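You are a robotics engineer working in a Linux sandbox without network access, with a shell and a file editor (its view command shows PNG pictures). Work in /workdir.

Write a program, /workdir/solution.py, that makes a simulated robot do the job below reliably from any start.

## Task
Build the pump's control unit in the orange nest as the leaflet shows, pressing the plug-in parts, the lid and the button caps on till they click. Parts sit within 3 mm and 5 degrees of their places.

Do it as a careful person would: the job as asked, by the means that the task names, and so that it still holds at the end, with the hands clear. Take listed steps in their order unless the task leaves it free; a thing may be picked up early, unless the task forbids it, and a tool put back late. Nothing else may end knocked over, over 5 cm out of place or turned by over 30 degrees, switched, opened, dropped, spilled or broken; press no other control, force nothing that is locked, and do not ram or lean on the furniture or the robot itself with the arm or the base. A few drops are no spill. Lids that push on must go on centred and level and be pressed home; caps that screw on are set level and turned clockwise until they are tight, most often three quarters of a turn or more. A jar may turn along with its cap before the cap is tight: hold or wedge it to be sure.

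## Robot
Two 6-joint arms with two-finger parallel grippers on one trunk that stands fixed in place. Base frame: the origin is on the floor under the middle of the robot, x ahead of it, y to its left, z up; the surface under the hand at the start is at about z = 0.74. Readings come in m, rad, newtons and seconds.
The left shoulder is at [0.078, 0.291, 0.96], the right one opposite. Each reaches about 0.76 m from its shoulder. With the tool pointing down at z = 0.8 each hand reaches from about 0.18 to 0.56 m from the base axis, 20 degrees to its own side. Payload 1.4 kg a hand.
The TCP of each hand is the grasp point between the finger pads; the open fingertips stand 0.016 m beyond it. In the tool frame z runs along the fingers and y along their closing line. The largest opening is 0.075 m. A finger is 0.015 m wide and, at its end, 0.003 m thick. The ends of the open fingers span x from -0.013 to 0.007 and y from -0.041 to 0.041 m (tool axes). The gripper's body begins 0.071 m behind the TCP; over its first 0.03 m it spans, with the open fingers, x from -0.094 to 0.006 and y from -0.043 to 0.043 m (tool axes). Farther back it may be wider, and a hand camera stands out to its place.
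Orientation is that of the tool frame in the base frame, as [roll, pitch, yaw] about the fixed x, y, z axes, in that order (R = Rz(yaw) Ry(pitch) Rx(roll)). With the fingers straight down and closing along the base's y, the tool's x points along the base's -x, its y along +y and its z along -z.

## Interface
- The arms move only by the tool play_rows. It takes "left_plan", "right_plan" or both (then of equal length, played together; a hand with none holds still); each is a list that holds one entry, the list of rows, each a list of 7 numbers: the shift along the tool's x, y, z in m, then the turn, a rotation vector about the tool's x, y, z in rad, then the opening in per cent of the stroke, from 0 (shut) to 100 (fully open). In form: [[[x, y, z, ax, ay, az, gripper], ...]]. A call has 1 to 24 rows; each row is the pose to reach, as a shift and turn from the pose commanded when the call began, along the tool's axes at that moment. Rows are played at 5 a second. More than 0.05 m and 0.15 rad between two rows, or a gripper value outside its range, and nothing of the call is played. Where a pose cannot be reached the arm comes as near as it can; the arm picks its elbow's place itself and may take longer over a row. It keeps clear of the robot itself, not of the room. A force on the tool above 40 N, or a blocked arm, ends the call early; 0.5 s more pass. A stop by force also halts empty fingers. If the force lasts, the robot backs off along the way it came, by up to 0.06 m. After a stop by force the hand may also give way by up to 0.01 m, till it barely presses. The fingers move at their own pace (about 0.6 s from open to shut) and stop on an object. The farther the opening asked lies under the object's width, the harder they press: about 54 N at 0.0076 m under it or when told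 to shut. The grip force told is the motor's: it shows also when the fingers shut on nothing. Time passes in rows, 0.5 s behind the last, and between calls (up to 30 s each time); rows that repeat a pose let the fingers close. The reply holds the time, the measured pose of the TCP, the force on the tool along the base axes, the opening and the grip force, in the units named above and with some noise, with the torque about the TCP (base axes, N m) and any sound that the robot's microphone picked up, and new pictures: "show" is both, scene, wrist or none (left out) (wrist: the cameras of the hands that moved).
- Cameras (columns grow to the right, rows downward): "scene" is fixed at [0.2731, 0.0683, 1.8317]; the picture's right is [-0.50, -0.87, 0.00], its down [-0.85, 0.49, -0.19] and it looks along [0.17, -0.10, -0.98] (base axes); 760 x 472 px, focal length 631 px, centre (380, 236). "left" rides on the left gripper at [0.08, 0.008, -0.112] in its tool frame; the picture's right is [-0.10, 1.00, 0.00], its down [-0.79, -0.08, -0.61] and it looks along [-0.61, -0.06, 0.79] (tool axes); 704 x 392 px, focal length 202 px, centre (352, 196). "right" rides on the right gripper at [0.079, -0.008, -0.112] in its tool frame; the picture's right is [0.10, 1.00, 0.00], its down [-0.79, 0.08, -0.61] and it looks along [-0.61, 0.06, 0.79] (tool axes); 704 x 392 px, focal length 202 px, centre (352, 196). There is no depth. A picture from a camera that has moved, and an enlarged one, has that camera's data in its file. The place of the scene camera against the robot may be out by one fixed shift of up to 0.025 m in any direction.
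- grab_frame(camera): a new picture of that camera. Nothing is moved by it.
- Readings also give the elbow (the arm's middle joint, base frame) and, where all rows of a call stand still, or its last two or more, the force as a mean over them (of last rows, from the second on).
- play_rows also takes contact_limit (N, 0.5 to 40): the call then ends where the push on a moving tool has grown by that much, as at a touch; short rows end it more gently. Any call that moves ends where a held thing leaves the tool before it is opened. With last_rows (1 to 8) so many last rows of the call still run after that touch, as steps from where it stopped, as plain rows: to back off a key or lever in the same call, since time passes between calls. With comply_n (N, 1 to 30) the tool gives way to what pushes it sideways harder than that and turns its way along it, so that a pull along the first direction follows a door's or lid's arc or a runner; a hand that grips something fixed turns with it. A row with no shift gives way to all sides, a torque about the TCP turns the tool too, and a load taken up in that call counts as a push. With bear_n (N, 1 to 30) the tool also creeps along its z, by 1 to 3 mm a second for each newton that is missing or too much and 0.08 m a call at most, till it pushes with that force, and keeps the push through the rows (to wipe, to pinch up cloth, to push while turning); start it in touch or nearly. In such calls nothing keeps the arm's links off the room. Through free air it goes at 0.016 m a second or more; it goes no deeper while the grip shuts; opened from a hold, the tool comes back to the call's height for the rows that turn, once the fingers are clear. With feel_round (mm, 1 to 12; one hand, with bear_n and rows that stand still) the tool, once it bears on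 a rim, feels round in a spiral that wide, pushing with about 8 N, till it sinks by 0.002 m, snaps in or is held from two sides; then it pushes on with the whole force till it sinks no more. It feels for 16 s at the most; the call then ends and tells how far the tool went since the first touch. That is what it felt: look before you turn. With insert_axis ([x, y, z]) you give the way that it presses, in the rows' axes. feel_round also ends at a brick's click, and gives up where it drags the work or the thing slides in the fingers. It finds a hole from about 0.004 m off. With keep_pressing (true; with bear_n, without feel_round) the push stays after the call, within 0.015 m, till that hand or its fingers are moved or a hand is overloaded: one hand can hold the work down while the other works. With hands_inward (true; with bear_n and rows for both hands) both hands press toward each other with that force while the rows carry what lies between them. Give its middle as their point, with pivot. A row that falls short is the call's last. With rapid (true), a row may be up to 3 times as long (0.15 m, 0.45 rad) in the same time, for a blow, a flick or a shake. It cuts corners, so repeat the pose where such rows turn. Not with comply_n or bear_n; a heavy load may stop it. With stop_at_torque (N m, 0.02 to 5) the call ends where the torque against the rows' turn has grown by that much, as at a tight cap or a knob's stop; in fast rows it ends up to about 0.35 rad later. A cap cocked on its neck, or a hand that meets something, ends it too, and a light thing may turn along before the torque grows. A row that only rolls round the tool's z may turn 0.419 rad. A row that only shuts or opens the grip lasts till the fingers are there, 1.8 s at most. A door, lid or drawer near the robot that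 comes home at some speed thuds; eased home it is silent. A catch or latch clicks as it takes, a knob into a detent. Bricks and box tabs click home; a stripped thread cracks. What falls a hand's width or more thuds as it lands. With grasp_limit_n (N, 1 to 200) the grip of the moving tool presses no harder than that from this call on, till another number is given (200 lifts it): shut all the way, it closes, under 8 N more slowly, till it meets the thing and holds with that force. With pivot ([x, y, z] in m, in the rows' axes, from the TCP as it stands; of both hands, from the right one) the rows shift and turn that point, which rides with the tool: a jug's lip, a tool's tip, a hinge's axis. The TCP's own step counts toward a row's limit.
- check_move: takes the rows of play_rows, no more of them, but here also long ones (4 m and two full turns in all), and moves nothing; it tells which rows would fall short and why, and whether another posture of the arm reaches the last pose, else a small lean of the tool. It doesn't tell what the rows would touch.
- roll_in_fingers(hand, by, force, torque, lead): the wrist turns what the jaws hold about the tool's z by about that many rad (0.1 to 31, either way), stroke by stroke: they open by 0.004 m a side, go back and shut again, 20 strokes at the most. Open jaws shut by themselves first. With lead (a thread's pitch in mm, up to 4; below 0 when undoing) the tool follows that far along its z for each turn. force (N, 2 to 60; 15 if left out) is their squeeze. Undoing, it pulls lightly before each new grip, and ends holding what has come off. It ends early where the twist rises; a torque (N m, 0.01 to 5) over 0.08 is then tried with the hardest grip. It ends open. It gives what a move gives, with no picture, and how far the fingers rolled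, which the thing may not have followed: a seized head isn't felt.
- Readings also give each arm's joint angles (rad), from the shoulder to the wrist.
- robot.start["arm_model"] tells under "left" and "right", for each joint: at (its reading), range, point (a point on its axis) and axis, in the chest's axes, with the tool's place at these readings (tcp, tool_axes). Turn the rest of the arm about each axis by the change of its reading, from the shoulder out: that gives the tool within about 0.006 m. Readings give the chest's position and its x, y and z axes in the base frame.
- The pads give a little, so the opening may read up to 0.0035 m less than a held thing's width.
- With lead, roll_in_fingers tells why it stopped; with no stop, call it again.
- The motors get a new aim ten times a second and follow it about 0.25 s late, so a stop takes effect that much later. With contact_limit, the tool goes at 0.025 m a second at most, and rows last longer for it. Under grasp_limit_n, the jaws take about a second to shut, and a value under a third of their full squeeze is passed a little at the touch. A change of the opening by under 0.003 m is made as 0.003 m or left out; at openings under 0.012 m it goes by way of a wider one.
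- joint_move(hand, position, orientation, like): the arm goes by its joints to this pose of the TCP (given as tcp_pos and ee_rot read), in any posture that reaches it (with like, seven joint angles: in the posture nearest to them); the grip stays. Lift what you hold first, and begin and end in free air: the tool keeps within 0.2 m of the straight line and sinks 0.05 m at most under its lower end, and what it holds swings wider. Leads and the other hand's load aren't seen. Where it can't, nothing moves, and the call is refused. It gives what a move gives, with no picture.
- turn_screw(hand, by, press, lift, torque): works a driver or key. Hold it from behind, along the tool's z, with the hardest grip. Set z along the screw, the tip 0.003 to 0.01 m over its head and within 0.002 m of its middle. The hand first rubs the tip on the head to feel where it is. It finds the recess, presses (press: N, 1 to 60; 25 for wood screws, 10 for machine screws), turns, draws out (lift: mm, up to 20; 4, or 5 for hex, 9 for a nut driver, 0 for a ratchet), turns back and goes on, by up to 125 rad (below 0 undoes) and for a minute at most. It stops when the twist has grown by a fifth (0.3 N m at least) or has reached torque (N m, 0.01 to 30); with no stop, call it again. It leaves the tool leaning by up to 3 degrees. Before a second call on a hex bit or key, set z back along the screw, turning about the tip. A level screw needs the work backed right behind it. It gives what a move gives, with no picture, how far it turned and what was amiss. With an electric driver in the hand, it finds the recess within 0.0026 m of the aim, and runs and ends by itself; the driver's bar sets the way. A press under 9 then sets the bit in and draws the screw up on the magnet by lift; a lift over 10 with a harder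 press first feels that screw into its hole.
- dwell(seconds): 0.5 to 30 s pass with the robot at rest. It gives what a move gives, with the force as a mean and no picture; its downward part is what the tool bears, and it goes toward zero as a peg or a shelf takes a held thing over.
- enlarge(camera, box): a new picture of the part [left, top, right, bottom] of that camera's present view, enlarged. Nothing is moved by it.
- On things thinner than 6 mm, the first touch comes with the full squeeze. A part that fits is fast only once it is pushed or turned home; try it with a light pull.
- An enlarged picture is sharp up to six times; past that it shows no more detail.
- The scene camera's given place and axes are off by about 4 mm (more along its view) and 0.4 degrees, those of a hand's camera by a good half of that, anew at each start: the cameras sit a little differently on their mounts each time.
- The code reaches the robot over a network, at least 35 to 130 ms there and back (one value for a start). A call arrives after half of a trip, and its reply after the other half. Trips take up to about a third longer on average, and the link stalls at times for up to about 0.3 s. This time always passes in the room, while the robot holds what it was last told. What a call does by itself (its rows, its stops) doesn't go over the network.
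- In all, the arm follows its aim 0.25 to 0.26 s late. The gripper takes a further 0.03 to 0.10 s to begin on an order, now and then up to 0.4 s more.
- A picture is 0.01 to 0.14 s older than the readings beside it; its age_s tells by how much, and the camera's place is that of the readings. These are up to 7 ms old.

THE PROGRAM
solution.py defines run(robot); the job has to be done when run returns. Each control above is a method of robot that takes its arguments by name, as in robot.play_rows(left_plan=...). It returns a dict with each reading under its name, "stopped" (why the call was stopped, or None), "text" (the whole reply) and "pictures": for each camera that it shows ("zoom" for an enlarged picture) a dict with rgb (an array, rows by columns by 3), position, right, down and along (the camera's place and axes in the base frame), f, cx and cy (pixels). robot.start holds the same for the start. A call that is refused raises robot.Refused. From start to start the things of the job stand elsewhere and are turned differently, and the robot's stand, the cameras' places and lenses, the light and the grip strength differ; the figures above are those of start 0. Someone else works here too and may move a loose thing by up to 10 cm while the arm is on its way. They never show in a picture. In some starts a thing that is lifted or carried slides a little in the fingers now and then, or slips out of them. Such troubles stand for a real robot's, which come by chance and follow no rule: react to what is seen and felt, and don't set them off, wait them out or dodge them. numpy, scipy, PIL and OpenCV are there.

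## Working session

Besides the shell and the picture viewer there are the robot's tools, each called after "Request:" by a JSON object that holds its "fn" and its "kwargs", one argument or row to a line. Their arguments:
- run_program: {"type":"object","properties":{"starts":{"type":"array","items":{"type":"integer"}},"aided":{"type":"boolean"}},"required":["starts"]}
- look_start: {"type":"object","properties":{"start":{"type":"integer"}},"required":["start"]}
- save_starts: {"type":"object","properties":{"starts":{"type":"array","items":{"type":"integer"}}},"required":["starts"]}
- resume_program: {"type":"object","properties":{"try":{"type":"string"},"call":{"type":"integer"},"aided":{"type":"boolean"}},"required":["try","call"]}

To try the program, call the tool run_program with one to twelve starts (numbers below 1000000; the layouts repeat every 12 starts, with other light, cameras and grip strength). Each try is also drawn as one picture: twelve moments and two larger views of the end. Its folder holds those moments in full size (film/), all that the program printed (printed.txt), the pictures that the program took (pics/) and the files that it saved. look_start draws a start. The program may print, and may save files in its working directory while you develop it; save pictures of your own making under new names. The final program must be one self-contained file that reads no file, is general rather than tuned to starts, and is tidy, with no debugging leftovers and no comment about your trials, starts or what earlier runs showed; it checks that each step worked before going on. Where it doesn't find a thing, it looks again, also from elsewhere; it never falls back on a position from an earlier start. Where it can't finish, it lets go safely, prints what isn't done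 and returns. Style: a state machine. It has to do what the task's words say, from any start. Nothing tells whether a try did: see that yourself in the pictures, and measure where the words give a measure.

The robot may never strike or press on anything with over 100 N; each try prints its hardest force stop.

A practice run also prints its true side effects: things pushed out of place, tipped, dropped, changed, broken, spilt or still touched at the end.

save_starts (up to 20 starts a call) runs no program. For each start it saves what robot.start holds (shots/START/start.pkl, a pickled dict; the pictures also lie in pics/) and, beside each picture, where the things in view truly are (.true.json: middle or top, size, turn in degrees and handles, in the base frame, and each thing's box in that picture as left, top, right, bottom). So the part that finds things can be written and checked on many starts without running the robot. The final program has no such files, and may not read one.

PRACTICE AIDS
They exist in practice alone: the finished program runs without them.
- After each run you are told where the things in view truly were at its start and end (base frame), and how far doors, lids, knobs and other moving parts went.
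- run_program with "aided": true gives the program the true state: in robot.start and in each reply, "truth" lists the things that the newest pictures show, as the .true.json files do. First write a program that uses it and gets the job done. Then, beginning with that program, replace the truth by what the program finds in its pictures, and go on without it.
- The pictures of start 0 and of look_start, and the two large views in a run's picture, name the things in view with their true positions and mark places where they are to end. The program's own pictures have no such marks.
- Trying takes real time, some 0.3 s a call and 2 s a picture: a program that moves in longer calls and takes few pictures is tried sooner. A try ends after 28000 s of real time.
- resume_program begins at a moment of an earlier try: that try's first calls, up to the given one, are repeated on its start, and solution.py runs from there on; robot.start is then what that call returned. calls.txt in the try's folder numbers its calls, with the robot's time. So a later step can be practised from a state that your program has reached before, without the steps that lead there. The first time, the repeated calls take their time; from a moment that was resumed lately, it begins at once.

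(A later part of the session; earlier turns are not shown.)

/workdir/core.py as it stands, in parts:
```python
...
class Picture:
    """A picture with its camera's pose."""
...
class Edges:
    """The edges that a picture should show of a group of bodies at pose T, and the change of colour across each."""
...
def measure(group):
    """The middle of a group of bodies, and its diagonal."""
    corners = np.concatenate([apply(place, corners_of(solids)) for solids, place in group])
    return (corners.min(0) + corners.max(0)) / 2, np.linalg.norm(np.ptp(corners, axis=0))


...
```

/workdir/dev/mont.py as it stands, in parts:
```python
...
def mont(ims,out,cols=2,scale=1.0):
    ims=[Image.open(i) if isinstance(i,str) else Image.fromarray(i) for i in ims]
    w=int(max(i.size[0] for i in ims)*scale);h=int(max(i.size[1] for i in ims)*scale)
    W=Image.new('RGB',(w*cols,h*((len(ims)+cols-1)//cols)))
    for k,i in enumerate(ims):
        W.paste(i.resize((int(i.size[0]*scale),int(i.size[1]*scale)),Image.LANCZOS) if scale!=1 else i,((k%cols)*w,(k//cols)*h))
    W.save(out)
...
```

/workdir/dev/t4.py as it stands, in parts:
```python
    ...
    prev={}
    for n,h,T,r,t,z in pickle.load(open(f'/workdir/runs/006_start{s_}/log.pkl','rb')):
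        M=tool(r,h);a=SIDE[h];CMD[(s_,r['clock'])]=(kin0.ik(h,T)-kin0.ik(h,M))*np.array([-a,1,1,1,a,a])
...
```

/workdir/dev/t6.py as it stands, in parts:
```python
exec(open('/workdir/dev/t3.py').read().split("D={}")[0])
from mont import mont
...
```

```bash
cd /workdir && cat src/7_job.py dev/harness.py
```

```text
# ---------------------------------------------------------------- the job

PARKED = np.array([0.55, 0.0, 1.55, 1.35, 0, 0])
SURE = 0.45


class GiveUp(Exception):
    """The job can't be finished."""


class Part:
    def __init__(self, name, kind, base, seat):
        self.name, self.kind, self.base, self.seat = name, kind, base, pose(None, np.array(seat) * MM)
        self.pose = None      # where it lies, once recognised
        self.leads = []       # where it may lie, likeliest first
        self.refuted = []     # where it was looked for in vain
        self.place = None     # its pose in the nest's frame, once built in
        self.tries = {}

    def count(self, what, limit):
        self.tries[what] = self.tries.get(what, 0) + 1
        if self.tries[what] > limit:
            raise GiveUp(f'too many {what} for the {self.name}')
        return self.tries[what]


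class Job:
    """The state machine: each state is a method that returns the next state."""

    def __init__(self, robot):
        self.robot = robot
        self.arms = [Arm(robot, hand) for hand in SIDE]
        self.parts = {step[0]: Part(*step) for step in LEAFLET}
        self.nest, self.sightings = None, []
        self.arm = self.part = self.step = self.in_hand = self.station = None

    def run(self, state):
        while state:
            try:
                state = state()
            except Interrupted as reason:
                print('move interrupted:', reason)
                state = self.recover

    # -------- what is where

    def level(self):
        """The height above which the hands travel."""
        return BENCH + (0.088 if self.parts['lid'].place is not None else 0.068)

    def built(self, nest=None):
        nest = self.nest if nest is None else nest
        return [(NEST.solids, nest)] + [(part.kind.solids, nest @ part.place)
                                        for part in self.parts.values() if part.place is not None]

    def loose(self):
        """The other parts that have been recognised on the bench."""
        return [(part.kind.solids, part.pose) for part in self.parts.values()
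                if part is not self.part and part.place is None and part.pose is not None]

    def relief(self, *more):
        guessed = [([Drum('hidden', (0, 0), part.kind.radius / MM + 3, (0, part.kind.hi[2] / MM))],
                    pose(None, part.leads[0])) for part in self.parts.values()
                   if part is not self.part and part.place is None and part.pose is None and part.leads]
        return Relief(self.nest, self.built() + self.loose() + guessed + list(more))

    def seat(self, nest):
        base = self.parts.get(self.part.base)
        return nest @ (base.place if base else np.eye(4)) @ self.part.seat

    def around(self):
        return [self.arm.fingers()] + self.built() + self.loose()

    # -------- moving to look

    def park(self, arm):
        arm.travel(PARKED * (arm.side, 1, 1, 1, 1, 1), self.level() + 0.05)

    def use(self, arm):
        if self.arm not in (None, arm):
            self.park(self.arm)
        self.arm = arm

    def view(self, point, distance, sight=-UP, arms=None, liking=None):
        """Brings a hand's camera to look at a point, as nearly along a line of sight as it easily can."""
        options = []
        for arm, further in itertools.product(arms or self.arms, (0, 0.05, 0.12)):
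            q, lines, cost = viewpoints(arm, point, distance + further, self.level(), self.nest)
            cost += 8 * (1 - lines @ sight) + 15 * further + 0.5 * (self.arm is not arm)
            cost += liking(q) if liking else 0.15 * np.abs(q - arm.q).sum(1)
            if len(q):
                options.append((cost.min(), arm, q[cost.argmin()]))
        if not options:
            return False
        _, arm, q = min(options, key=lambda option: option[0])
        self.use(arm)
        arm.opening = WIDEST
        arm.travel(q, self.level())
        return True

    def valid(self, picture):
        """The pixels in which loose parts may show."""
        mask = 1 - picture.covered(self.around() if self.nest is not None else [self.arm.fingers()])
        mask[int(0.62 * len(mask)):] = 0
        return mask

    # -------- states: getting ready

    def prepare(self):
        for arm in self.arms:
            picture = arm.develop(self.robot.start['pictures'][arm.hand])
            uv = picture.project(bench_grid(0.01)[15:60, 25:125])
            seen = picture.contains(uv) & (uv[..., 1] < 0.43 * picture.size[1])
            arm.gain = (BENCH_COLOUR / np.median(picture.sample(uv)[seen], axis=0)).astype(np.float32)
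        for arm in sorted(self.arms, key=lambda arm: -arm.side * arm.q[0]):
            arm.jump(PARKED * (arm.side, 1, 1, 1, 1, 1))
        return self.calibrate

    def calibrate(self):
        """Finds each arm's joint offsets and camera mount from several views of the nest."""
        for arm in self.arms[::-1]:
            self.find_nest(arm)
            self.find_fingers(arm)
            self.adjust()
            used = [arm.q]
            while sum(sighting[0] is arm for sighting in self.sightings) < 7 and len(used) < 12:
                def novelty(q):
                    return -6 * np.linalg.norm((q[:, None] - used) * (1.5, 1.5, 1.5, 1, 1, 0.5), axis=2).min(1)

                self.view(self.nest[:3, 3], (0.25, 0.31)[len(used) % 2], arms=[arm], liking=novelty)
                used.append(arm.q)
                picture = arm.zoom(apply(self.nest, NEST.corners), 0.015)
                for T in search(alone(NEST), [self.nest], picture, [arm.fingers()], 0.04):
                    T, share = fit(alone(NEST), T, picture, [arm.fingers()], (15, 15, 15, 3, 3, 3), 8 * MM)
                    if share > SURE:
                        self.sightings.append((arm, arm.q, inv(picture.T) @ T))
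                        self.adjust()
        return self.survey

    def find_nest(self, arm):
        aims = [(x, y, BENCH) for x in (0.5, 0.4, 0.6) for y in (0.05, -0.1, 0.2)]
        for aim in ([] if self.nest is None else [self.nest[:3, 3]]) + aims:
            if self.view(np.array(aim), 0.36, arms=[arm]):
                picture = arm.frame()
                valid = 1 - picture.covered([arm.fingers()])
                for _, point in spot(NEST, picture, bench_grid(2 * MM), valid)[:2]:
                    T, score = recognise(NEST, np.r_[point[:2], BENCH], picture, [arm.fingers()], 0.05, (30, 30, 30, 5, 5, 20))
                    if score > SURE:
                        T = T @ NEST.turns[int(T[0, 1] < 0)]
                        self.sightings.append((arm, arm.q, inv(picture.T) @ T))
                        self.nest = T if self.nest is None else self.nest
                        return
        raise GiveUp('the nest was not found')

    def find_fingers(self, arm):
        fingers = [(gripper_solids(arm.width), np.eye(4))]
        picture = arm.zoom(apply(arm.tool(), [(0, y, z) for y in (-0.05, 0.05) for z in (0.016, -0.035)]), 0.005)
        T, share = fit(fingers, arm.tool(), picture, [], (3, 3, 3, 0.1, 0.1, 0.1), 8 * MM)
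        if share > SURE:
            arm.mount = arm.seen_mount = inv(T) @ picture.T

    def adjust(self):
        """Joint offsets, camera mounts and the nest's pose that best explain all sightings of the nest."""
        spread = np.r_[np.full(6, 2.5 * DEG), np.full(3, 0.4 * MM), np.full(3, 0.2 * DEG)]
        noise = np.repeat([0.7 * MM, 0.2 * DEG], 3)

        def take(x):
            for arm, values in zip(self.arms, x[3:].reshape(2, 12) * spread):
                arm.offsets, arm.mount = values[:6], from_twist(values[6:]) @ arm.seen_mount
            self.nest = NEST.placed(NEST.rests[0], (x[0], x[1], BENCH), x[2])

        def errors(x):
            take(x)
            misfit = np.array([to_twist(inv(self.nest) @ arm.tool(q) @ arm.mount @ seen)
                               for arm, q, seen in self.sightings]).ravel() / np.tile(noise, len(self.sightings))
            return np.r_[misfit / (1 + (misfit / 3) ** 2) ** 0.25, x[3:]]

        first = np.r_[self.nest[:2, 3], math.atan2(self.nest[1, 0], self.nest[0, 0]), np.zeros(24)]
        take(least_squares(errors, first, x_scale=np.r_[0.01, 0.01, 0.03, np.ones(24)], max_nfev=40).x)

    # -------- states: finding parts

    def survey(self):
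        """Looks over the whole bench; each round does so from other places."""
        rounds = self.part.count('surveys', 4) if self.part else 0
        aside = (0, 0.12, -0.12)[rounds % 3]
        pictures = []
        aims = ((-0.29, 0.1), (-0.29, -0.17), (0, -0.2), (0.3, -0.17), (0.3, 0.1), (0, 0.12))
        for x, y in aims:
            if self.view(apply(self.nest, (x + aside, y, -0.008)), 0.38 - 0.02 * rounds,
                         liking=lambda q: 2 * np.abs(q[:, 0] + q[:, 5])):
                pictures.append((self.arm.frame(), self.arm.fingers()))
        if self.part:
            self.part.refuted = []
        self.take_stock(pictures, [part for part in self.parts.values() if part.place is None])
        return self.look if self.part else self.next_part

    def take_stock(self, pictures, parts):
        """Updates these parts from wide pictures: the large ones are recognised, the small ones get leads."""
        grid = bench_grid(2 * MM)
        for part in parts:
            part.pose = None
        for part in sorted(parts, key=lambda part: -part.kind.radius):
            found = []
            known = self.built() + [(other.kind.solids, other.pose) for other in self.parts.values()
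                                    if other.place is None and other.pose is not None]
            for picture, fingers in pictures:
                valid = 1 - picture.covered([fingers] + known)
                valid[int(0.62 * len(valid)):] = 0
                found += [(strength, np.r_[point[:2], BENCH], picture, fingers)
                          for strength, point in spot(part.kind, picture, grid, valid)
                          if furniture(self.nest, point) == 0 and picture.grain(point) < 3 * MM]
            found.sort(key=lambda lead: -lead[0])
            part.leads = []
            for _, point, _, _ in found:
                if all(np.linalg.norm(point - other) > 0.02 for other in part.leads + part.refuted):
                    part.leads.append(point)
            del part.leads[4:]
            for _, point, picture, fingers in found[:3] if part.kind.large else []:
                T, score = recognise(part.kind, point, picture, [fingers] + known, 0.04)
                if score > SURE:
                    part.pose = rested(part.kind, T)
                    break
        first, second = (part for part in self.parts.values() if part.kind is WHITE_CAP)
        if first in parts and second in parts:
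            second.leads = second.leads[1:] + second.leads[:1]

    def next_part(self):
        self.part = next((part for part in self.parts.values() if part.place is None), None)
        if self.part is None:
            return self.finish
        return self.look if self.part.pose is None else self.plan

    def look(self):
        """Follows the part's best lead with a close look."""
        part, kind = self.part, self.part.kind
        if not part.leads:
            return self.survey
        part.count('looks', 30)
        point = part.leads.pop(0)
        if not self.view(point, 0.3 if kind.large else 0.23):
            return self.look
        picture = self.arm.zoom(point[None], kind.radius + 0.02)
        T, score = recognise(kind, point, picture, self.around(), 0.025)
        if score < SURE:
            part.refuted.append(point)
            elsewhere = part.leads
            self.take_stock([(self.arm.frame(), self.arm.fingers())], [part])
            part.leads = part.leads[:1] + elsewhere
            return self.look if part.pose is None else self.plan
        part.pose, part.refuted = rested(kind, T), []
        return self.plan if self.top_known(picture) else self.look_for_top

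    def top_known(self, picture):
        """Turns the part's pose end for end if its marks say so; tells whether they say anything."""
        part, kind = self.part, self.part.kind
        if not len(kind.marks):
            return True
        other = part.pose @ turned(np.eye(4), (0, math.pi, 0), kind.middle)
        evidence = marks_seen(kind, part.pose, picture, self.around()) - marks_seen(kind, other, picture, self.around())
        if evidence < 0:
            part.pose = other
        return abs(evidence) > 0.6

    def look_for_top(self):
        part, kind = self.part, self.part.kind
        middle = apply(part.pose, kind.middle)
        end = part.pose[:3, 2] * np.sign(part.pose[:3, 2] @ (middle - shoulder(self.arm.side)))
        for way in (1, -1):
            if self.view(middle, 0.21, unit(0.8 * way * end * (1, 1, 0) - UP)):
                picture = self.find_again()
                if picture is None:
                    return self.lost
                if self.top_known(picture):
                    break
        return self.plan

    def find_again(self):
        """Refines the pose of the part where it was last seen; returns the picture, or None if it isn't there."""
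        part, kind = self.part, self.part.kind
        picture = self.arm.zoom(apply(part.pose, kind.corners), 0.012)
        guesses = [turned(part.pose, UP * angle * DEG, apply(part.pose, kind.middle)) for angle in (0, -6, 6, -14, 14)]
        best = (0, None)
        for T in [part.pose] + search(alone(kind), guesses, picture, self.around(), 0.012)[:2]:
            T, share = fit(alone(kind), T, picture, self.around(), (6, 6, 2, 0.7, 0.7, 10), 3 * MM)
            score = share * ramp(colour_match(kind, T, picture, self.around()), 0.1, 0.4)
            best = max(best, (score, T), key=lambda found: found[0])
        if best[0] < SURE:
            return None
        part.pose = best[1]
        return picture

    def lost(self):
        """The part isn't where it should be: look for it round about."""
        part = self.part
        point = np.r_[apply(part.pose, part.kind.middle)[:2], BENCH]
        self.arm.load, self.in_hand, part.pose, part.refuted = np.zeros((0, 3)), None, None, []
        part.leads = [point]
        if self.view(point, 0.36):
            self.take_stock([(self.arm.frame(), self.arm.fingers())], [part])
            part.leads.sort(key=lambda lead: np.linalg.norm(lead - point) > 0.13)
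        return self.look if part.pose is None else self.plan

    # -------- states: fetching

    def plan(self):
        part = self.part
        part.count('plans', 16)
        source = rested(part.kind, part.pose)
        self.step = plan_step(part.kind, source, self.seat(self.nest), self.arms, self.relief(),
                              self.relief((part.kind.solids, source)))
        if self.step is None:
            raise GiveUp(f'no way to grip the {part.name}')
        part.pose = self.step.source
        return self.pick

    def pick(self):
        part, step, arm = self.part, self.step, self.step.arm
        self.use(arm)
        arm.opening = WIDEST
        arm.travel(arm.joints(step.source @ step.grip), self.level())
        if self.find_again() is None:
            return self.lost
        change = to_twist(inv(step.source) @ part.pose)
        if np.linalg.norm(change[:3]) > 6 * MM or np.linalg.norm(change[3:]) > 8 * DEG:
            return self.plan
        goal = part.pose @ step.grip
        arm.opening = min(step.width + WIDER_TO_PICK, WIDEST)
        arm.go_straight(arm.joints(shifted(goal, 0.02 * UP)), 0.6)
        arm.settle(shifted(goal, 0.02 * UP), PAD, (2, 2, 4, 1.5, 1.5, 1.5), tries=3)
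        arm.go_straight(arm.joints(goal), 0.2)
        arm.settle(goal, PAD, (1.5, 1.5, 1.2, 1.5, 1.5, 2))
        before = arm.tool()
        arm.grip(0)
        if not -4.5 * MM < arm.width - step.width < 2 * MM:
            arm.grip(step.width + WIDER_TO_PICK)
            arm.lift(self.level())
            return self.lost
        off = to_twist(inv(before) @ part.pose @ step.grip)
        self.in_hand = from_twist(off * (1, 0, 1, 0, 1, 0)) @ inv(step.grip)
        arm.load = apply(self.in_hand, part.kind.corners)
        arm.go_straight(arm.raised(arm.q, 0.02), 0.25)
        return self.carry

    def held(self):
        return self.arm.tool() @ self.in_hand

    def see_held(self, picture, others, doubt=(2.5, 0.7, 2.5, 1, 3, 1)):
        """Measures how the part sits in the fingers; False if it isn't there."""
        kind, arm = self.part.kind, self.arm
        others = [arm.fingers()] + others
        axes = arm.tool()[:3, :3]
        T, share = fit(alone(kind), self.held(), picture, others, doubt, 3 * MM, axes)
        if share < SURE + 0.15:
            guesses = [turned(self.held(), axes[:, 1] * angle * DEG, apply(arm.tool(), PAD)) for angle in range(-30, 31, 6)]
            for guess in search(alone(kind), guesses, picture, others, 0.012)[:3]:
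                T, share = max((T, share), fit(alone(kind), guess, picture, others, (6, 2, 6, 3, 10, 3), 3 * MM, axes),
                               key=lambda found: found[1])
        if share < SURE - 0.1:
            return False
        self.in_hand = inv(arm.tool()) @ T
        arm.load = apply(self.in_hand, kind.corners)
        return True

    def carry(self):
        step, arm = self.step, self.arm
        arm.travel(arm.joints(step.target @ inv(self.in_hand)), self.level())
        picture = arm.zoom(apply(self.held(), self.part.kind.corners), 0.008)
        if arm.width < step.width - 4.5 * MM or not self.see_held(picture, self.built() + self.loose()):
            return self.recover
        return self.align if step.final else self.set_down

    def set_down(self):
        part, step, arm = self.part, self.step, self.arm
        goal = step.target @ inv(self.in_hand)
        foot = apply(inv(goal), np.r_[apply(step.target, part.kind.middle)[:2], BENCH])
        hover = arm.swung(goal, foot, 5 * MM)
        arm.go_straight(arm.joints(hover), 0.4)
        arm.settle(hover, foot, (6, 6, 2.5, 0.9, 0.9, 3))
        arm.lower(foot, 10 * MM)
        self.let_go(foot, WIDER_TO_PICK + 4 * MM)
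        part.pose = rested(part.kind, part.pose)
        return self.plan

    def let_go(self, foot, wider):
        arm = self.arm
        arm.press(foot, 0.5, 0.3)
        self.part.pose = self.held()
        arm.grip(self.step.width + wider)
        arm.load, self.in_hand = np.zeros((0, 3)), None
        arm.go_straight(arm.raised(arm.q, 0.025), 0.25)
        arm.lift(self.level())

    def recover(self):
        """After a stop, or with nothing in the fingers: find out where the part is."""
        if self.part is None:
            raise GiveUp('a move was stopped')
        self.part.count('stops', 6)
        if self.in_hand is not None:
            self.part.pose = self.held()
        self.arm.grip(WIDEST)
        self.arm.load, self.in_hand = np.zeros((0, 3)), None
        self.arm.lift(self.level())
        return self.look if self.part.pose is None else self.lost

    # -------- states: building in

    def see_station(self, picture, held, doubt, reach):
        """Measures the nest with what is built into it, as it shows from the present posture."""
        base = self.parts.get(self.part.base)
        carriers = [part for part in (self.parts['case'], base) if part and part.place is not None]
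        group = alone(NEST) + [(part.kind.solids, part.place) for part in dict.fromkeys(carriers)]
        others = [self.arm.fingers(), *held] + [(part.kind.solids, self.station @ part.place) for part in self.parts.values()
                                                if part.place is not None and part not in carriers]
        T, share = fit(group, self.station, picture, others, doubt, reach)
        if share > SURE - 0.15:
            self.station = T
        return share > SURE - 0.15

    def measure_fit(self, first):
        """Measures the held part and its seat in one picture; returns the part's goal."""
        kind, arm = self.part.kind, self.arm
        points = np.r_[apply(self.held(), kind.corners), apply(self.seat(self.station), kind.corners)]
        picture = arm.zoom(points, 0.025)
        self.see_station(picture, [(kind.solids, self.held())], (3, 3, 2, 0.4, 0.4, 0.7), (5 if first else 2.5) * MM)
        if not first and not self.see_held(picture, self.built(self.station), (1, 0.5, 1, 0.5, 1.5, 0.5)):
            return None
        seat = self.seat(self.station)
        turn = inv(seat) @ self.held()
        if kind.round:
            return seat @ pose(rot('z', math.atan2(turn[1, 0], turn[0, 0])))
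        return seat @ kind.turns[np.argmax(kind.turns[:, 0, 0] * turn[0, 0])]

    def align(self):
        """Brings the part just over its seat and lowers it; again if it comes down on the rim."""
        part, kind, arm = self.part, self.part.kind, self.arm
        self.station = self.nest
        target = self.measure_fit(True)
        lever = max(kind.radius / MM, 20) * DEG
        for attempt in range(8):
            for shot in range(4):
                goal = shifted(target, (kind.entry - MM) * UP) @ inv(self.in_hand)
                foot = self.in_hand[:3, 3]
                hover = arm.swung(goal, foot, 5 * MM)
                path = unit(apply(hover, foot) - apply(goal, foot))
                across = unit(np.cross(path, (1, 0, 0)))
                axes = np.c_[across, np.cross(path, across), path]
                if shot == 0:
                    arm.go_straight(arm.joints(hover), 0.3)
                tolerance = (0.45, 0.45, 1.8, 1, 1, 10 if kind.round else 0.4 / lever)
                arm.settle(hover, foot, tolerance, axes, 16)
                target = self.measure_fit(False)
                if target is None:
                    return self.recover
                off = to_twist(inv(target) @ arm.swung(arm.tool(), self.in_hand[:3, 3], target[2, 3] + kind.entry - MM - self.held()[2, 3]) @ self.in_hand)
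                print(f'   off {np.round(off[:3] / MM, 2)} {np.round(off[3:] / DEG, 2)} gap {(self.held()[2, 3] - target[2, 3] - kind.entry) / MM:.1f}')
                if np.hypot(*off[:2]) < 0.7 * MM and abs(off[5]) * kind.radius < 0.7 * MM:
                    break
            arm.heard = ''
            foot = self.in_hand[:3, 3]
            arm.lower(foot, self.held()[2, 3] - target[2, 3] - kind.entry + 12 * MM)
            self.report('lowered', target)
            arm.press(foot, 6)
            self.report('6 N', target)
            if self.held()[2, 3] - target[2, 3] < kind.entry - 2 * MM:
                self.step.target = target
                return self.press
            arm.press(foot, 0.5)
        raise GiveUp(f'the {part.name} does not go in')

    def report(self, what, target):
        off = to_twist(inv(target) @ self.held())
        print('  ', what, np.round(off[:3] / MM, 2), np.round(off[3:] / DEG, 2), [line for line in self.arm.heard.split('\n') if 'sound' in line or 'click' in line])

    def press(self):
        arm, foot = self.arm, self.in_hand[:3, 3]
        for force in (12, 18, 25, 33) if self.part.kind.clicks else (10,):
            if 'click' in arm.heard:
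                break
            arm.press(foot, force)
            self.report(f'{force} N', self.step.target)
        self.let_go(foot, WIDER_TO_RELEASE)
        return self.check

    def check(self):
        part, kind, arm = self.part, self.part.kind, self.arm
        arm.grip(WIDEST)
        picture = arm.zoom(apply(part.pose, kind.corners), 0.03)
        self.see_station(picture, [(kind.solids, part.pose)], (3, 3, 2, 0.4, 0.4, 0.7), 3 * MM)
        seat = self.seat(self.station)
        T, share = fit(alone(kind), seat, picture, [arm.fingers()] + self.built(self.station), (2, 2, 3, 2, 2, 3), 3 * MM)
        off = to_twist(inv(seat) @ T)
        print(f'{part.name}: check', np.round(off[:3] / MM, 2), np.round(off[3:] / DEG, 2), round(share, 2))
        part.place = inv(self.station) @ seat
        if kind.large:
            part.place = part.place @ from_twist(off * (1, 1, 0, 0, 0, 1))
        return self.next_part

    def finish(self):
        self.park(self.arm)
        print('the control unit is built')


def run(robot):
    job = Job(robot)
    try:
        job.run(job.prepare)
    except GiveUp as reason:
        print('gave up:', reason)


# ================= development harness (not part of the final program)
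import pickle, os, time, traceback, sys
np.set_printoptions(precision=2, suppress=True, linewidth=200)
DEV = dict(n=0, calls=0, state='', truth={}, t0=time.time(), clock=0, log=[])
class Spy:
    def __init__(self, robot):
        self._r = robot; self.start = robot.start; self.Refused = robot.Refused
    def __getattr__(self, name):
        f = getattr(self._r, name)
        def call(**kw):
            DEV['calls'] += 1
            r = f(**kw)
            DEV['clock'] = r.get('clock', DEV['clock'])
            for t in r.get('truth', []) or []:
                DEV['truth'].setdefault(t['name'], []).append((DEV['calls'], t))
            extra = [l for l in r['text'].split('\n') if not l.startswith(('left', 'right', 'chest', 'clock'))]
            if name in ('play_rows', 'joint_move') and extra: print('      >', DEV['calls'], ' | '.join(extra)[:300])
            DEV['log'].append((DEV['calls'], name, kw, {k: v for k, v in r.items() if k not in ('pictures', 'text')}))
            return r
        return call
_fit = fit
FITS = []
def fit(group, T, picture, others, doubt, reach, axes=np.eye(3)):
    out = _fit(group, T, picture, others, doubt, reach, axes)
    FITS.append((picture, group, T, others, doubt, reach, axes, out, sys._getframe(1).f_code.co_name))
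    return out
_develop = Arm.develop
def flush():
    if not FITS: return
    pics = {}
    for f in FITS: pics.setdefault(id(f[0]), []).append(f)
    for fs in pics.values():
        p = fs[0][0]; q = Picture(np.clip(p.rgb, 0, 255).astype('uint8'), p.T, p.f, *p.centre)
        pickle.dump((q, [f[1:] for f in fs]), open(f'fit_{getattr(p, "call", 0):04d}_{DEV["state"]}.pkl', 'wb'))
        best = {}
        for f in fs:
            key = (f[8], f[1][-1][0][0].colour)
            best[key] = max(best.get(key, 0), f[7][1])
        print('      fit', getattr(p, 'call', 0), ' '.join(f'{k[0]}/{k[1]}={v:.2f}' for k, v in best.items()))
    FITS.clear()
def develop(self, shot):
    flush()
    p = _develop(self, shot); p.call = DEV['calls']
    if shot['f'] < 210: pickle.dump((Picture(np.clip(p.rgb, 0, 255).astype('uint8'), p.T, p.f, *p.centre), self.fingers()), open(f'wide_{p.call:04d}.pkl', 'wb'))
    return p
Arm.develop = develop
def dump_state(job, state):
    r = job.robot; job.robot = None
    for a in job.arms: a.robot = None
    class P(pickle.Pickler):
        def persistent_id(self, o):
            if isinstance(o, Kind): return next(k for k, v in globals().items() if v is o and k.isupper())
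    P(open(f'state_{DEV["calls"]:04d}.pkl', 'wb')).dump((job, state.__name__, DEV['calls'], {h: {**r.start['pictures'][h]} for h in SIDE}))
    job.robot = r
    for a in job.arms: a.robot = r
def load_state(path):
    class U(pickle.Unpickler):
        def persistent_load(self, k): return globals()[k]
        def find_class(self, m, n): return globals()[n] if n in globals() and isinstance(globals()[n], type) else super().find_class(m, n)
    return U(open(path, 'rb')).load()
def traced(f):
    @functools.wraps(f)
    def g(job):
        flush(); DEV['state'] = f.__name__
        dump_state(job, f)
        print(f'[{DEV["calls"]} {DEV["clock"]:.0f}s {time.time() - DEV["t0"]:.0f}r] {f.__name__} {job.part.name if job.part else ""}', flush=True)
        if STOP and job.part and job.part.name == STOP: raise GiveUp('dev stop')
        out = f(job)
        if f.__name__ == 'plan' and job.step:
            s = job.step; a = s.arm
            def d(T): return f'{(T[:3,3]*1000).round().astype(int)} tilt {math.degrees(math.acos(min(1,-T[2,2])))*np.sign(-T[2,0]):.0f} q {np.degrees(a.joints(T)).round().astype(int)}'
            print(f'      {a.hand} w={s.width*1000:.0f} {d(s.source@s.grip)} -> {"SEAT" if s.final else "bench up=%.1f" % s.target[2,2]} {d(s.target@s.grip)}')
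        if f.__name__ == 'calibrate':
            for a in job.arms: print('      ', a.hand, np.degrees(a.offsets), to_twist(a.mount @ inv(camera_mount(a.side))) * 1000)
            e = np.array([to_twist(inv(job.nest) @ a.tool(q) @ a.mount @ s) for a, q, s in job.sightings])
            print('       nest', job.nest[:3, 3] * 1000, round(math.degrees(math.atan2(job.nest[1, 0], job.nest[0, 0])), 1), len(e), 'rms', e[:, :3].std(0) * 1000, np.degrees(e[:, 3:].std(0)))
        return out
    return g
for _n in STATES:
    if hasattr(Job, _n): setattr(Job, _n, traced(getattr(Job, _n)))
_run = run
def run(robot):
    import types
    m = sys.modules.setdefault(Job.__module__, types.ModuleType(Job.__module__)); m.__dict__.update({k: v for k, v in globals().items() if isinstance(v, type)})
    spy = Spy(robot)
    try:
        if RESUME:
            job, name, DEV['calls'], pics = load_state(RESUME)
            spy.start = {**robot.start, 'pictures': pics}; job.robot = spy
            for a in job.arms: a.robot = spy
            try: job.run(getattr(job, name))
            except GiveUp as e: print('gave up:', e)
        else: _run(spy)
    except Exception:
        print(traceback.format_exc()[-1500:])
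    flush()
    pickle.dump((DEV['log'], DEV['truth']), open('log.pkl', 'wb'))
    sys.stdout.flush()
```

```bash
cd /workdir && cat runs/009_start0/printed.txt | cut -c1-220 | head -150
```

```text
[0 0s 0r] prepare 
[2 2s 3r] calibrate 
      fit 4 recognise/metal=0.38
      fit 6 recognise/metal=0.11
      fit 8 recognise/metal=0.36
      fit 10 recognise/metal=0.34
      fit 12 recognise/metal=0.36
      fit 14 recognise/metal=0.56
      fit 15 find_fingers/hidden=0.77
      fit 18 calibrate/metal=0.66
      fit 20 calibrate/metal=0.68
      fit 23 calibrate/metal=0.59
      fit 26 calibrate/metal=0.69
      fit 29 calibrate/metal=0.70
      fit 31 calibrate/metal=0.71
      fit 35 recognise/metal=0.64
      fit 36 find_fingers/hidden=0.72
      fit 39 calibrate/metal=0.64
      fit 41 calibrate/metal=0.72
      fit 43 calibrate/metal=0.71
      fit 46 calibrate/metal=0.56
      fit 49 calibrate/metal=0.68
       left [-1.   -0.27  0.74  0.29  1.98  2.87] [ 0.16  1.13 -1.15 -2.05 -1.76  1.42]
       right [ 0.19  0.53  0.11  2.07 -1.78  0.93] [-3.79 -2.22  0.43 -0.6  -1.87 -0.99]
       nest [513.68  95.78 748.4 ] -90.5 14 rms [1.44 1.3  0.95] [0.2  0.28 0.23]
      fit 52 calibrate/metal=0.57
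[52 116s 130r] survey 
      fit 56 recognise/blue=0.57 recognise/black=0.49
      fit 54 recognise/green=0.51
[66 144s 169r] next_part 
[66 144s 169r] plan case
      left w=3 [455 382 769] tilt -0 q [ 10  50  82  47  -2 -26] -> SEAT [512 162 777] tilt -0 q [-15  69  43  67  -2  12]
[66 144s 171r] pick case
      fit 68 find_again/black=0.75
[73 166s 189r] carry case
      fit 76 see_held/black=0.75
[76 170s 196r] align case
      fit 77 see_station/metal=0.55
   off [ 1.58 -1.44  9.  ] [0.29 0.64 0.02] gap 2.9
      fit 85 see_station/metal=0.66 see_held/black=0.73
   off [-0.2   0.65  9.  ] [0.63 0.85 0.2 ] gap 2.8
   lowered [ 1.27 -1.96  2.16] [0.21 0.86 0.13] []
   6 N [-0.45 -1.18 -2.17] [0.45 1.19 0.12] []
      fit 95 see_station/metal=0.64 see_held/black=0.73
[97 193s 226r] press case
   10 N [-2.04 -0.74 -4.09] [0.62 2.05 0.24] []
[102 203s 236r] check case
case: check [-0.33 -0.24  0.85] [-0.08 -0.01  0.26] 0.69
      fit 104 see_station/metal=0.62 check/black=0.69
[104 204s 238r] next_part case
[104 204s 238r] look heat sink
      fit 106 recognise/metal=0.67
[106 210s 245r] plan heat sink
      left w=14 [624 461 778] tilt 30 q [17 66 51 32 -5 -9] -> SEAT [507 148 790] tilt 30 q [-20  40  98  13   8  15]
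[106 210s 247r] pick heat sink
      fit 108 find_again/metal=0.43
[108 217s 253r] lost heat sink
[110 222s 258r] look heat sink
      fit 112 recognise/metal=0.15
[113 225s 264r] look heat sink
      fit 115 recognise/metal=0.05
[116 229s 270r] look heat sink
      fit 118 recognise/metal=0.09
[119 233s 277r] look heat sink
[119 233s 277r] survey heat sink
      fit 123 recognise/blue=0.57
      fit 121 recognise/green=0.50
[132 256s 305r] look heat sink
      fit 134 recognise/metal=0.09
[135 264s 316r] look heat sink
      fit 137 recognise/metal=0.05
[138 268s 323r] look heat sink
      fit 142 recognise/metal=0.03
[143 280s 341r] look heat sink
      fit 145 recognise/metal=0.63
[145 285s 347r] plan heat sink
      left w=14 [624 461 778] tilt 30 q [17 66 51 32 -5 -9] -> SEAT [507 148 790] tilt 30 q [-20  40  98  13   8  15]
[145 285s 347r] pick heat sink
      fit 147 find_again/metal=0.55
[157 306s 369r] carry heat sink
      fit 160 see_held/metal=0.56
[160 311s 378r] align heat sink
      fit 161 see_station/black=0.52
   off [-0.38 11.38  8.16] [27.3  -0.68 -1.08] gap 8.4
Traceback (most recent call last):
  File "solution.py", line 1735, in run
    else: _run(spy)
          ~~~~^^^^^
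  File "solution.py", line 1636, in run
    job.run(job.prepare)
    ~~~~~~~^^^^^^^^^^^^^
  File "solution.py", line 1169, in run
    state = state()
  File "solution.py", line 1710, in g
    out = f(job)
  File "solution.py", line 1580, in align
    arm.settle(hover, foot, tolerance, axes, 16)
    ~~~~~~~~~~^^^^^^^^^^^^^^^^^^^^^^^^^^^^^^^^^^
  File "solution.py", line 913, in settle
    self.play([(self.aim + 3 * aim) / 4, aim])
    ~~~~~~~~~^^^^^^^^^^^^^^^^^^^^^^^^^^^^^^^^^
  File "solution.py", line 823, in play
    reply = self.robot.play_rows(**{self.hand + '_plan': [rows]})
  File "solution.py", line 1654, in call
    r = f(**kw)
Refused: row 1 steps farther than a row can; nothing moved

      fit 168 see_station/black=0.48 see_held/metal=0.51
```

```bash
cd /workdir && ls runs/009_start0 | head -150 | tr '\n' ' '; cat dev/mont.py; cat dev/t7.py
```

```text
calls.txt film film.png fit_0004_calibrate.pkl fit_0006_calibrate.pkl fit_0008_calibrate.pkl fit_0010_calibrate.pkl fit_0012_calibrate.pkl fit_0014_calibrate.pkl fit_0015_calibrate.pkl fit_0018_calibrate.pkl fit_0020_calibrate.pkl fit_0023_calibrate.pkl fit_0026_calibrate.pkl fit_0029_calibrate.pkl fit_0031_calibrate.pkl fit_0035_calibrate.pkl fit_0036_calibrate.pkl fit_0039_calibrate.pkl fit_0041_calibrate.pkl fit_0043_calibrate.pkl fit_0046_calibrate.pkl fit_0049_calibrate.pkl fit_0052_calibrate.pkl fit_0054_survey.pkl fit_0056_survey.pkl fit_0068_pick.pkl fit_0076_carry.pkl fit_0077_align.pkl fit_0085_align.pkl fit_0095_align.pkl fit_0104_check.pkl fit_0106_look.pkl fit_0108_pick.pkl fit_0112_look.pkl fit_0115_look.pkl fit_0118_look.pkl fit_0121_survey.pkl fit_0123_survey.pkl fit_0134_look.pkl fit_0137_look.pkl fit_0142_look.pkl fit_0145_look.pkl fit_0147_pick.pkl fit_0160_carry.pkl fit_0161_align.pkl fit_0168_align.pkl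 log.pkl pics printed.txt solution.py state_0000.pkl state_0002.pkl state_0052.pkl state_0066.pkl state_0073.pkl state_0076.pkl state_0097.pkl state_0102.pkl state_0104.pkl state_0106.pkl state_0108.pkl state_0110.pkl state_0113.pkl state_0116.pkl state_0119.pkl state_0132.pkl state_0135.pkl state_0138.pkl state_0143.pkl state_0145.pkl state_0157.pkl state_0160.pkl wide_0000.pkl wide_0004.pkl wide_0006.pkl wide_0008.pkl wide_0010.pkl wide_0012.pkl wide_0014.pkl wide_0035.pkl wide_0054.pkl wide_0056.pkl wide_0058.pkl wide_0060.pkl wide_0063.pkl wide_0066.pkl wide_0110.pkl wide_0113.pkl wide_0116.pkl wide_0119.pkl wide_0121.pkl wide_0123.pkl wide_0125.pkl wide_0128.pkl wide_0130.pkl wide_0132.pkl wide_0135.pkl wide_0138.pkl wide_0143.pkl import sys
from PIL import Image
def mont(ims,out,cols=2,scale=1.0):
    ims=[Image.open(i) if isinstance(i,str) else Image.fromarray(i) for i in ims]
    w=int(max(i.size[0] for i in ims)*scale);h=int(max(i.size[1] for i in ims)*scale)
    W=Image.new('RGB',(w*cols,h*((len(ims)+cols-1)//cols)))
    for k,i in enumerate(ims):
        W.paste(i.resize((int(i.size[0]*scale),int(i.size[1]*scale)),Image.LANCZOS) if scale!=1 else i,((k%cols)*w,(k//cols)*h))
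    W.save(out)
if __name__=='__main__':
    mont(sys.argv[4:],sys.argv[1],int(sys.argv[2]),float(sys.argv[3]))
import sys,time,json,pickle;sys.path.insert(0,'/workdir')
from core import *
np.set_printoptions(precision=2,suppress=True,linewidth=200)
class R: start=pickle.load(open('/workdir/shots/0/start.pkl','rb'))
job=Job(R)
q=np.array([.3,.5,1.2,1,.4,-1]);print(joints_for(1,links(1,q)[6])-q,job.arms[0].q,len(HULL))
for n,k,_,_ in LEAFLET[:9]:
    t=time.time();print(n,len(grips_for(k)[0]),round(time.time()-t,1),round(k.radius*1000),end='; ')
print()
NAMES={'case':'black case','heat sink':'heat sink','board':'circuit board','capacitor':'capacitor','relay':'relay','fuse carrier':'fuse carrier','display':'number display','lid':'blue lid','red cap':'red button cap','yellow cap':'yellow button cap','first white cap':'white button cap','second white cap':'white button cap'}
def setup(s,nest):
    th={}
    for c in ('scene','left','right'):
        for k in (s,s+12):
            for t in json.load(open(f'/workdir/shots/{k}/pics/000_{c}.true.json'))['things']: th.setdefault(t['name'],{})[tuple(t['centre'])]=t
    job=Job(R);job.nest=NEST.placed(NEST.rests[0],(*nest,BENCH),-np.pi/2)
    for n,p in job.parts.items():
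        ts=list(th.get(NAMES[n],{}).values())
        if not ts: continue
        t=ts[-1 if 'second' in n else 0]
        rest=p.kind.rests[1 if t['tilt']>45 else 0]
        p.pose=p.kind.placed(rest,(*t['centre'][:2],BENCH),t['yaw']*DEG+(np.pi if n in('relay','fuse carrier') else 0))
    return job
if __name__=='__main__':
  job=setup(0,(0.51,0.09))
  for p in job.parts.values():
    job.part=p
    for k in range(5):
        t=time.time();job.plan();s=job.step;a=s.arm
        def d(T): return f'{(T[:3,3]*1000).round().astype(int)} tilt {math.degrees(math.acos(min(1,-T[2,2])))*np.sign(-T[2,0]):.0f} q {np.degrees(a.joints(T)).round().astype(int)}'
        print(f'{p.name[:8]} {time.time()-t:.1f}s {a.hand} w={s.width*1000:.0f} {d(s.source@s.grip)} -> {"SEAT" if s.final else "bench up=%.1f" % s.target[2,2]} {d(s.target@s.grip)}')
        p.pose=s.target
        if s.final: p.place=inv(job.nest)@job.seat(job.nest);break
```

```bash
cd /workdir && cat > dev/lib.py <<'EOF'
import sys,pickle,glob,os
sys.path.insert(0,'/workdir');sys.path.insert(0,'/workdir/dev')
import core
from core import *
from mont import mont
np.set_printoptions(precision=2,suppress=True,linewidth=200)
class U(pickle.Unpickler):
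    def persistent_load(self,k): return getattr(core,k)
    def find_class(self,m,n):
        o=getattr(core,n,None)
        return o if isinstance(o,type) and o.__module__=='core' else super().find_class(m,n)
def load(p): return U(open(p,'rb')).load()
def fl(p): return Picture(p.rgb.astype(np.float32),p.T,p.f,*p.centre)
def rundir(r): return glob.glob(f'/workdir/runs/{r}*')[0] if '_' not in r else '/workdir/runs/'+r
def fitfile(r,c): return glob.glob(f'{rundir(r)}/fit_{int(c):04d}_*.pkl')[0]
def draw(im,pic,group,T,others,col=(0,255,0),n=110):
    e=Edges(group,T,pic,others,measure(group)[1]/n)
    for u in e.uv: cv2.circle(im,(int(u[0]*8-4),int(u[1]*8-4)),6,col,-1,cv2.LINE_AA,3)
    return im
def u8(pic): return np.ascontiguousarray(np.clip(pic.rgb,0,255).astype('uint8'))
def overlay(path,raw=False):
    pic,fs=load(path);im=u8(pic);best={}
    for f in fs:
        k=(f[7],f[0][-1][0][0].colour)
        if k not in best or f[6][1]>=best[k][6][1]: best[k]=f
    txt=os.path.basename(path)[4:-4]
    for (k,f),c in zip(best.items(),[(0,255,0),(255,0,255),(0,255,255),(255,255,0)]*3):
        if not raw: draw(im,pic,f[0],f[6][0],f[2],c)
        txt+=f' {k[0]}={f[6][1]:.2f}'
    cv2.putText(im,txt,(4,14),0,0.45,(255,255,255),1,cv2.LINE_AA)
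    return im
if __name__=='__main__':
    # lib.py RUN CALL[r] ...
    ims=[]
    r=sys.argv[1]
    for a in sys.argv[2:]:
        if '_' in a: r=a;continue
        if a[0]=='w': ims.append(u8(load(f'{rundir(r)}/wide_{int(a[1:]):04d}.pkl')[0]))
        else: ims.append(overlay(fitfile(r,a.rstrip('r')),a.endswith('r')))
    mont(ims,'/workdir/v/o.png',2 if len(ims)<=6 else 3,1.0 if len(ims)<=6 else 0.8)
EOF
python3 dev/lib.py 009_start0 106r 106 108r 108 160r 160
```

```text
(no output)
```

View /workdir/v/o.png

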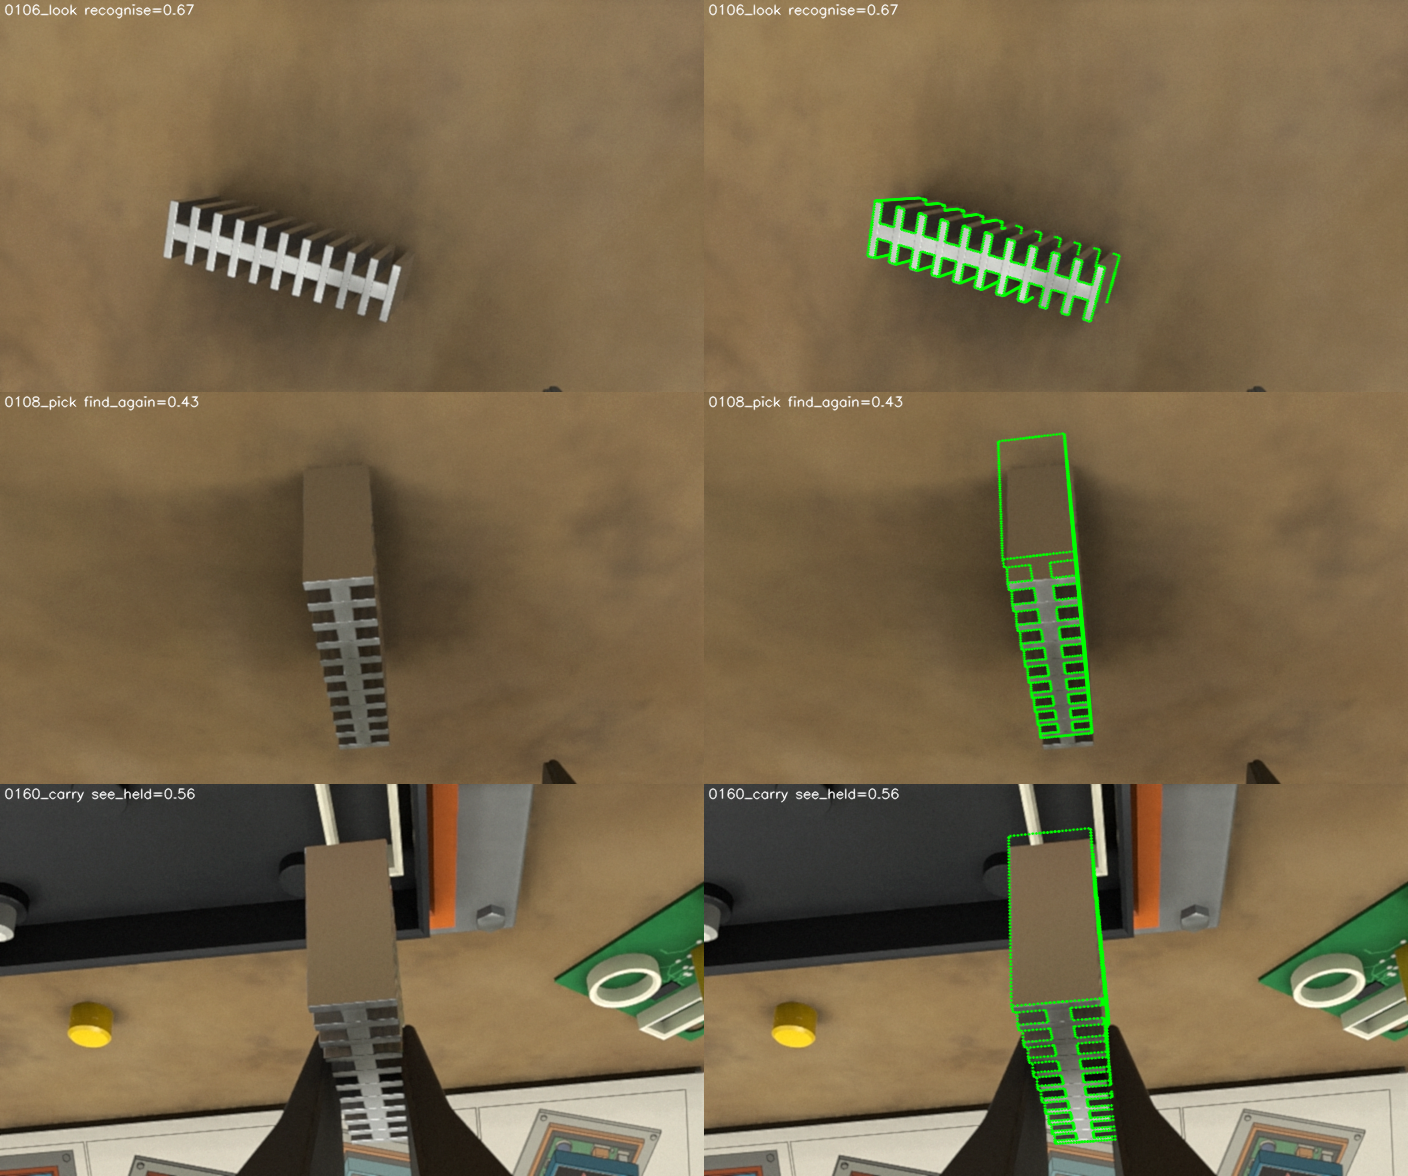

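```bash
cd /workdir && python3 dev/lib.py 009_start0 4 8 77 85 95 104
```

```text
(no output)
```

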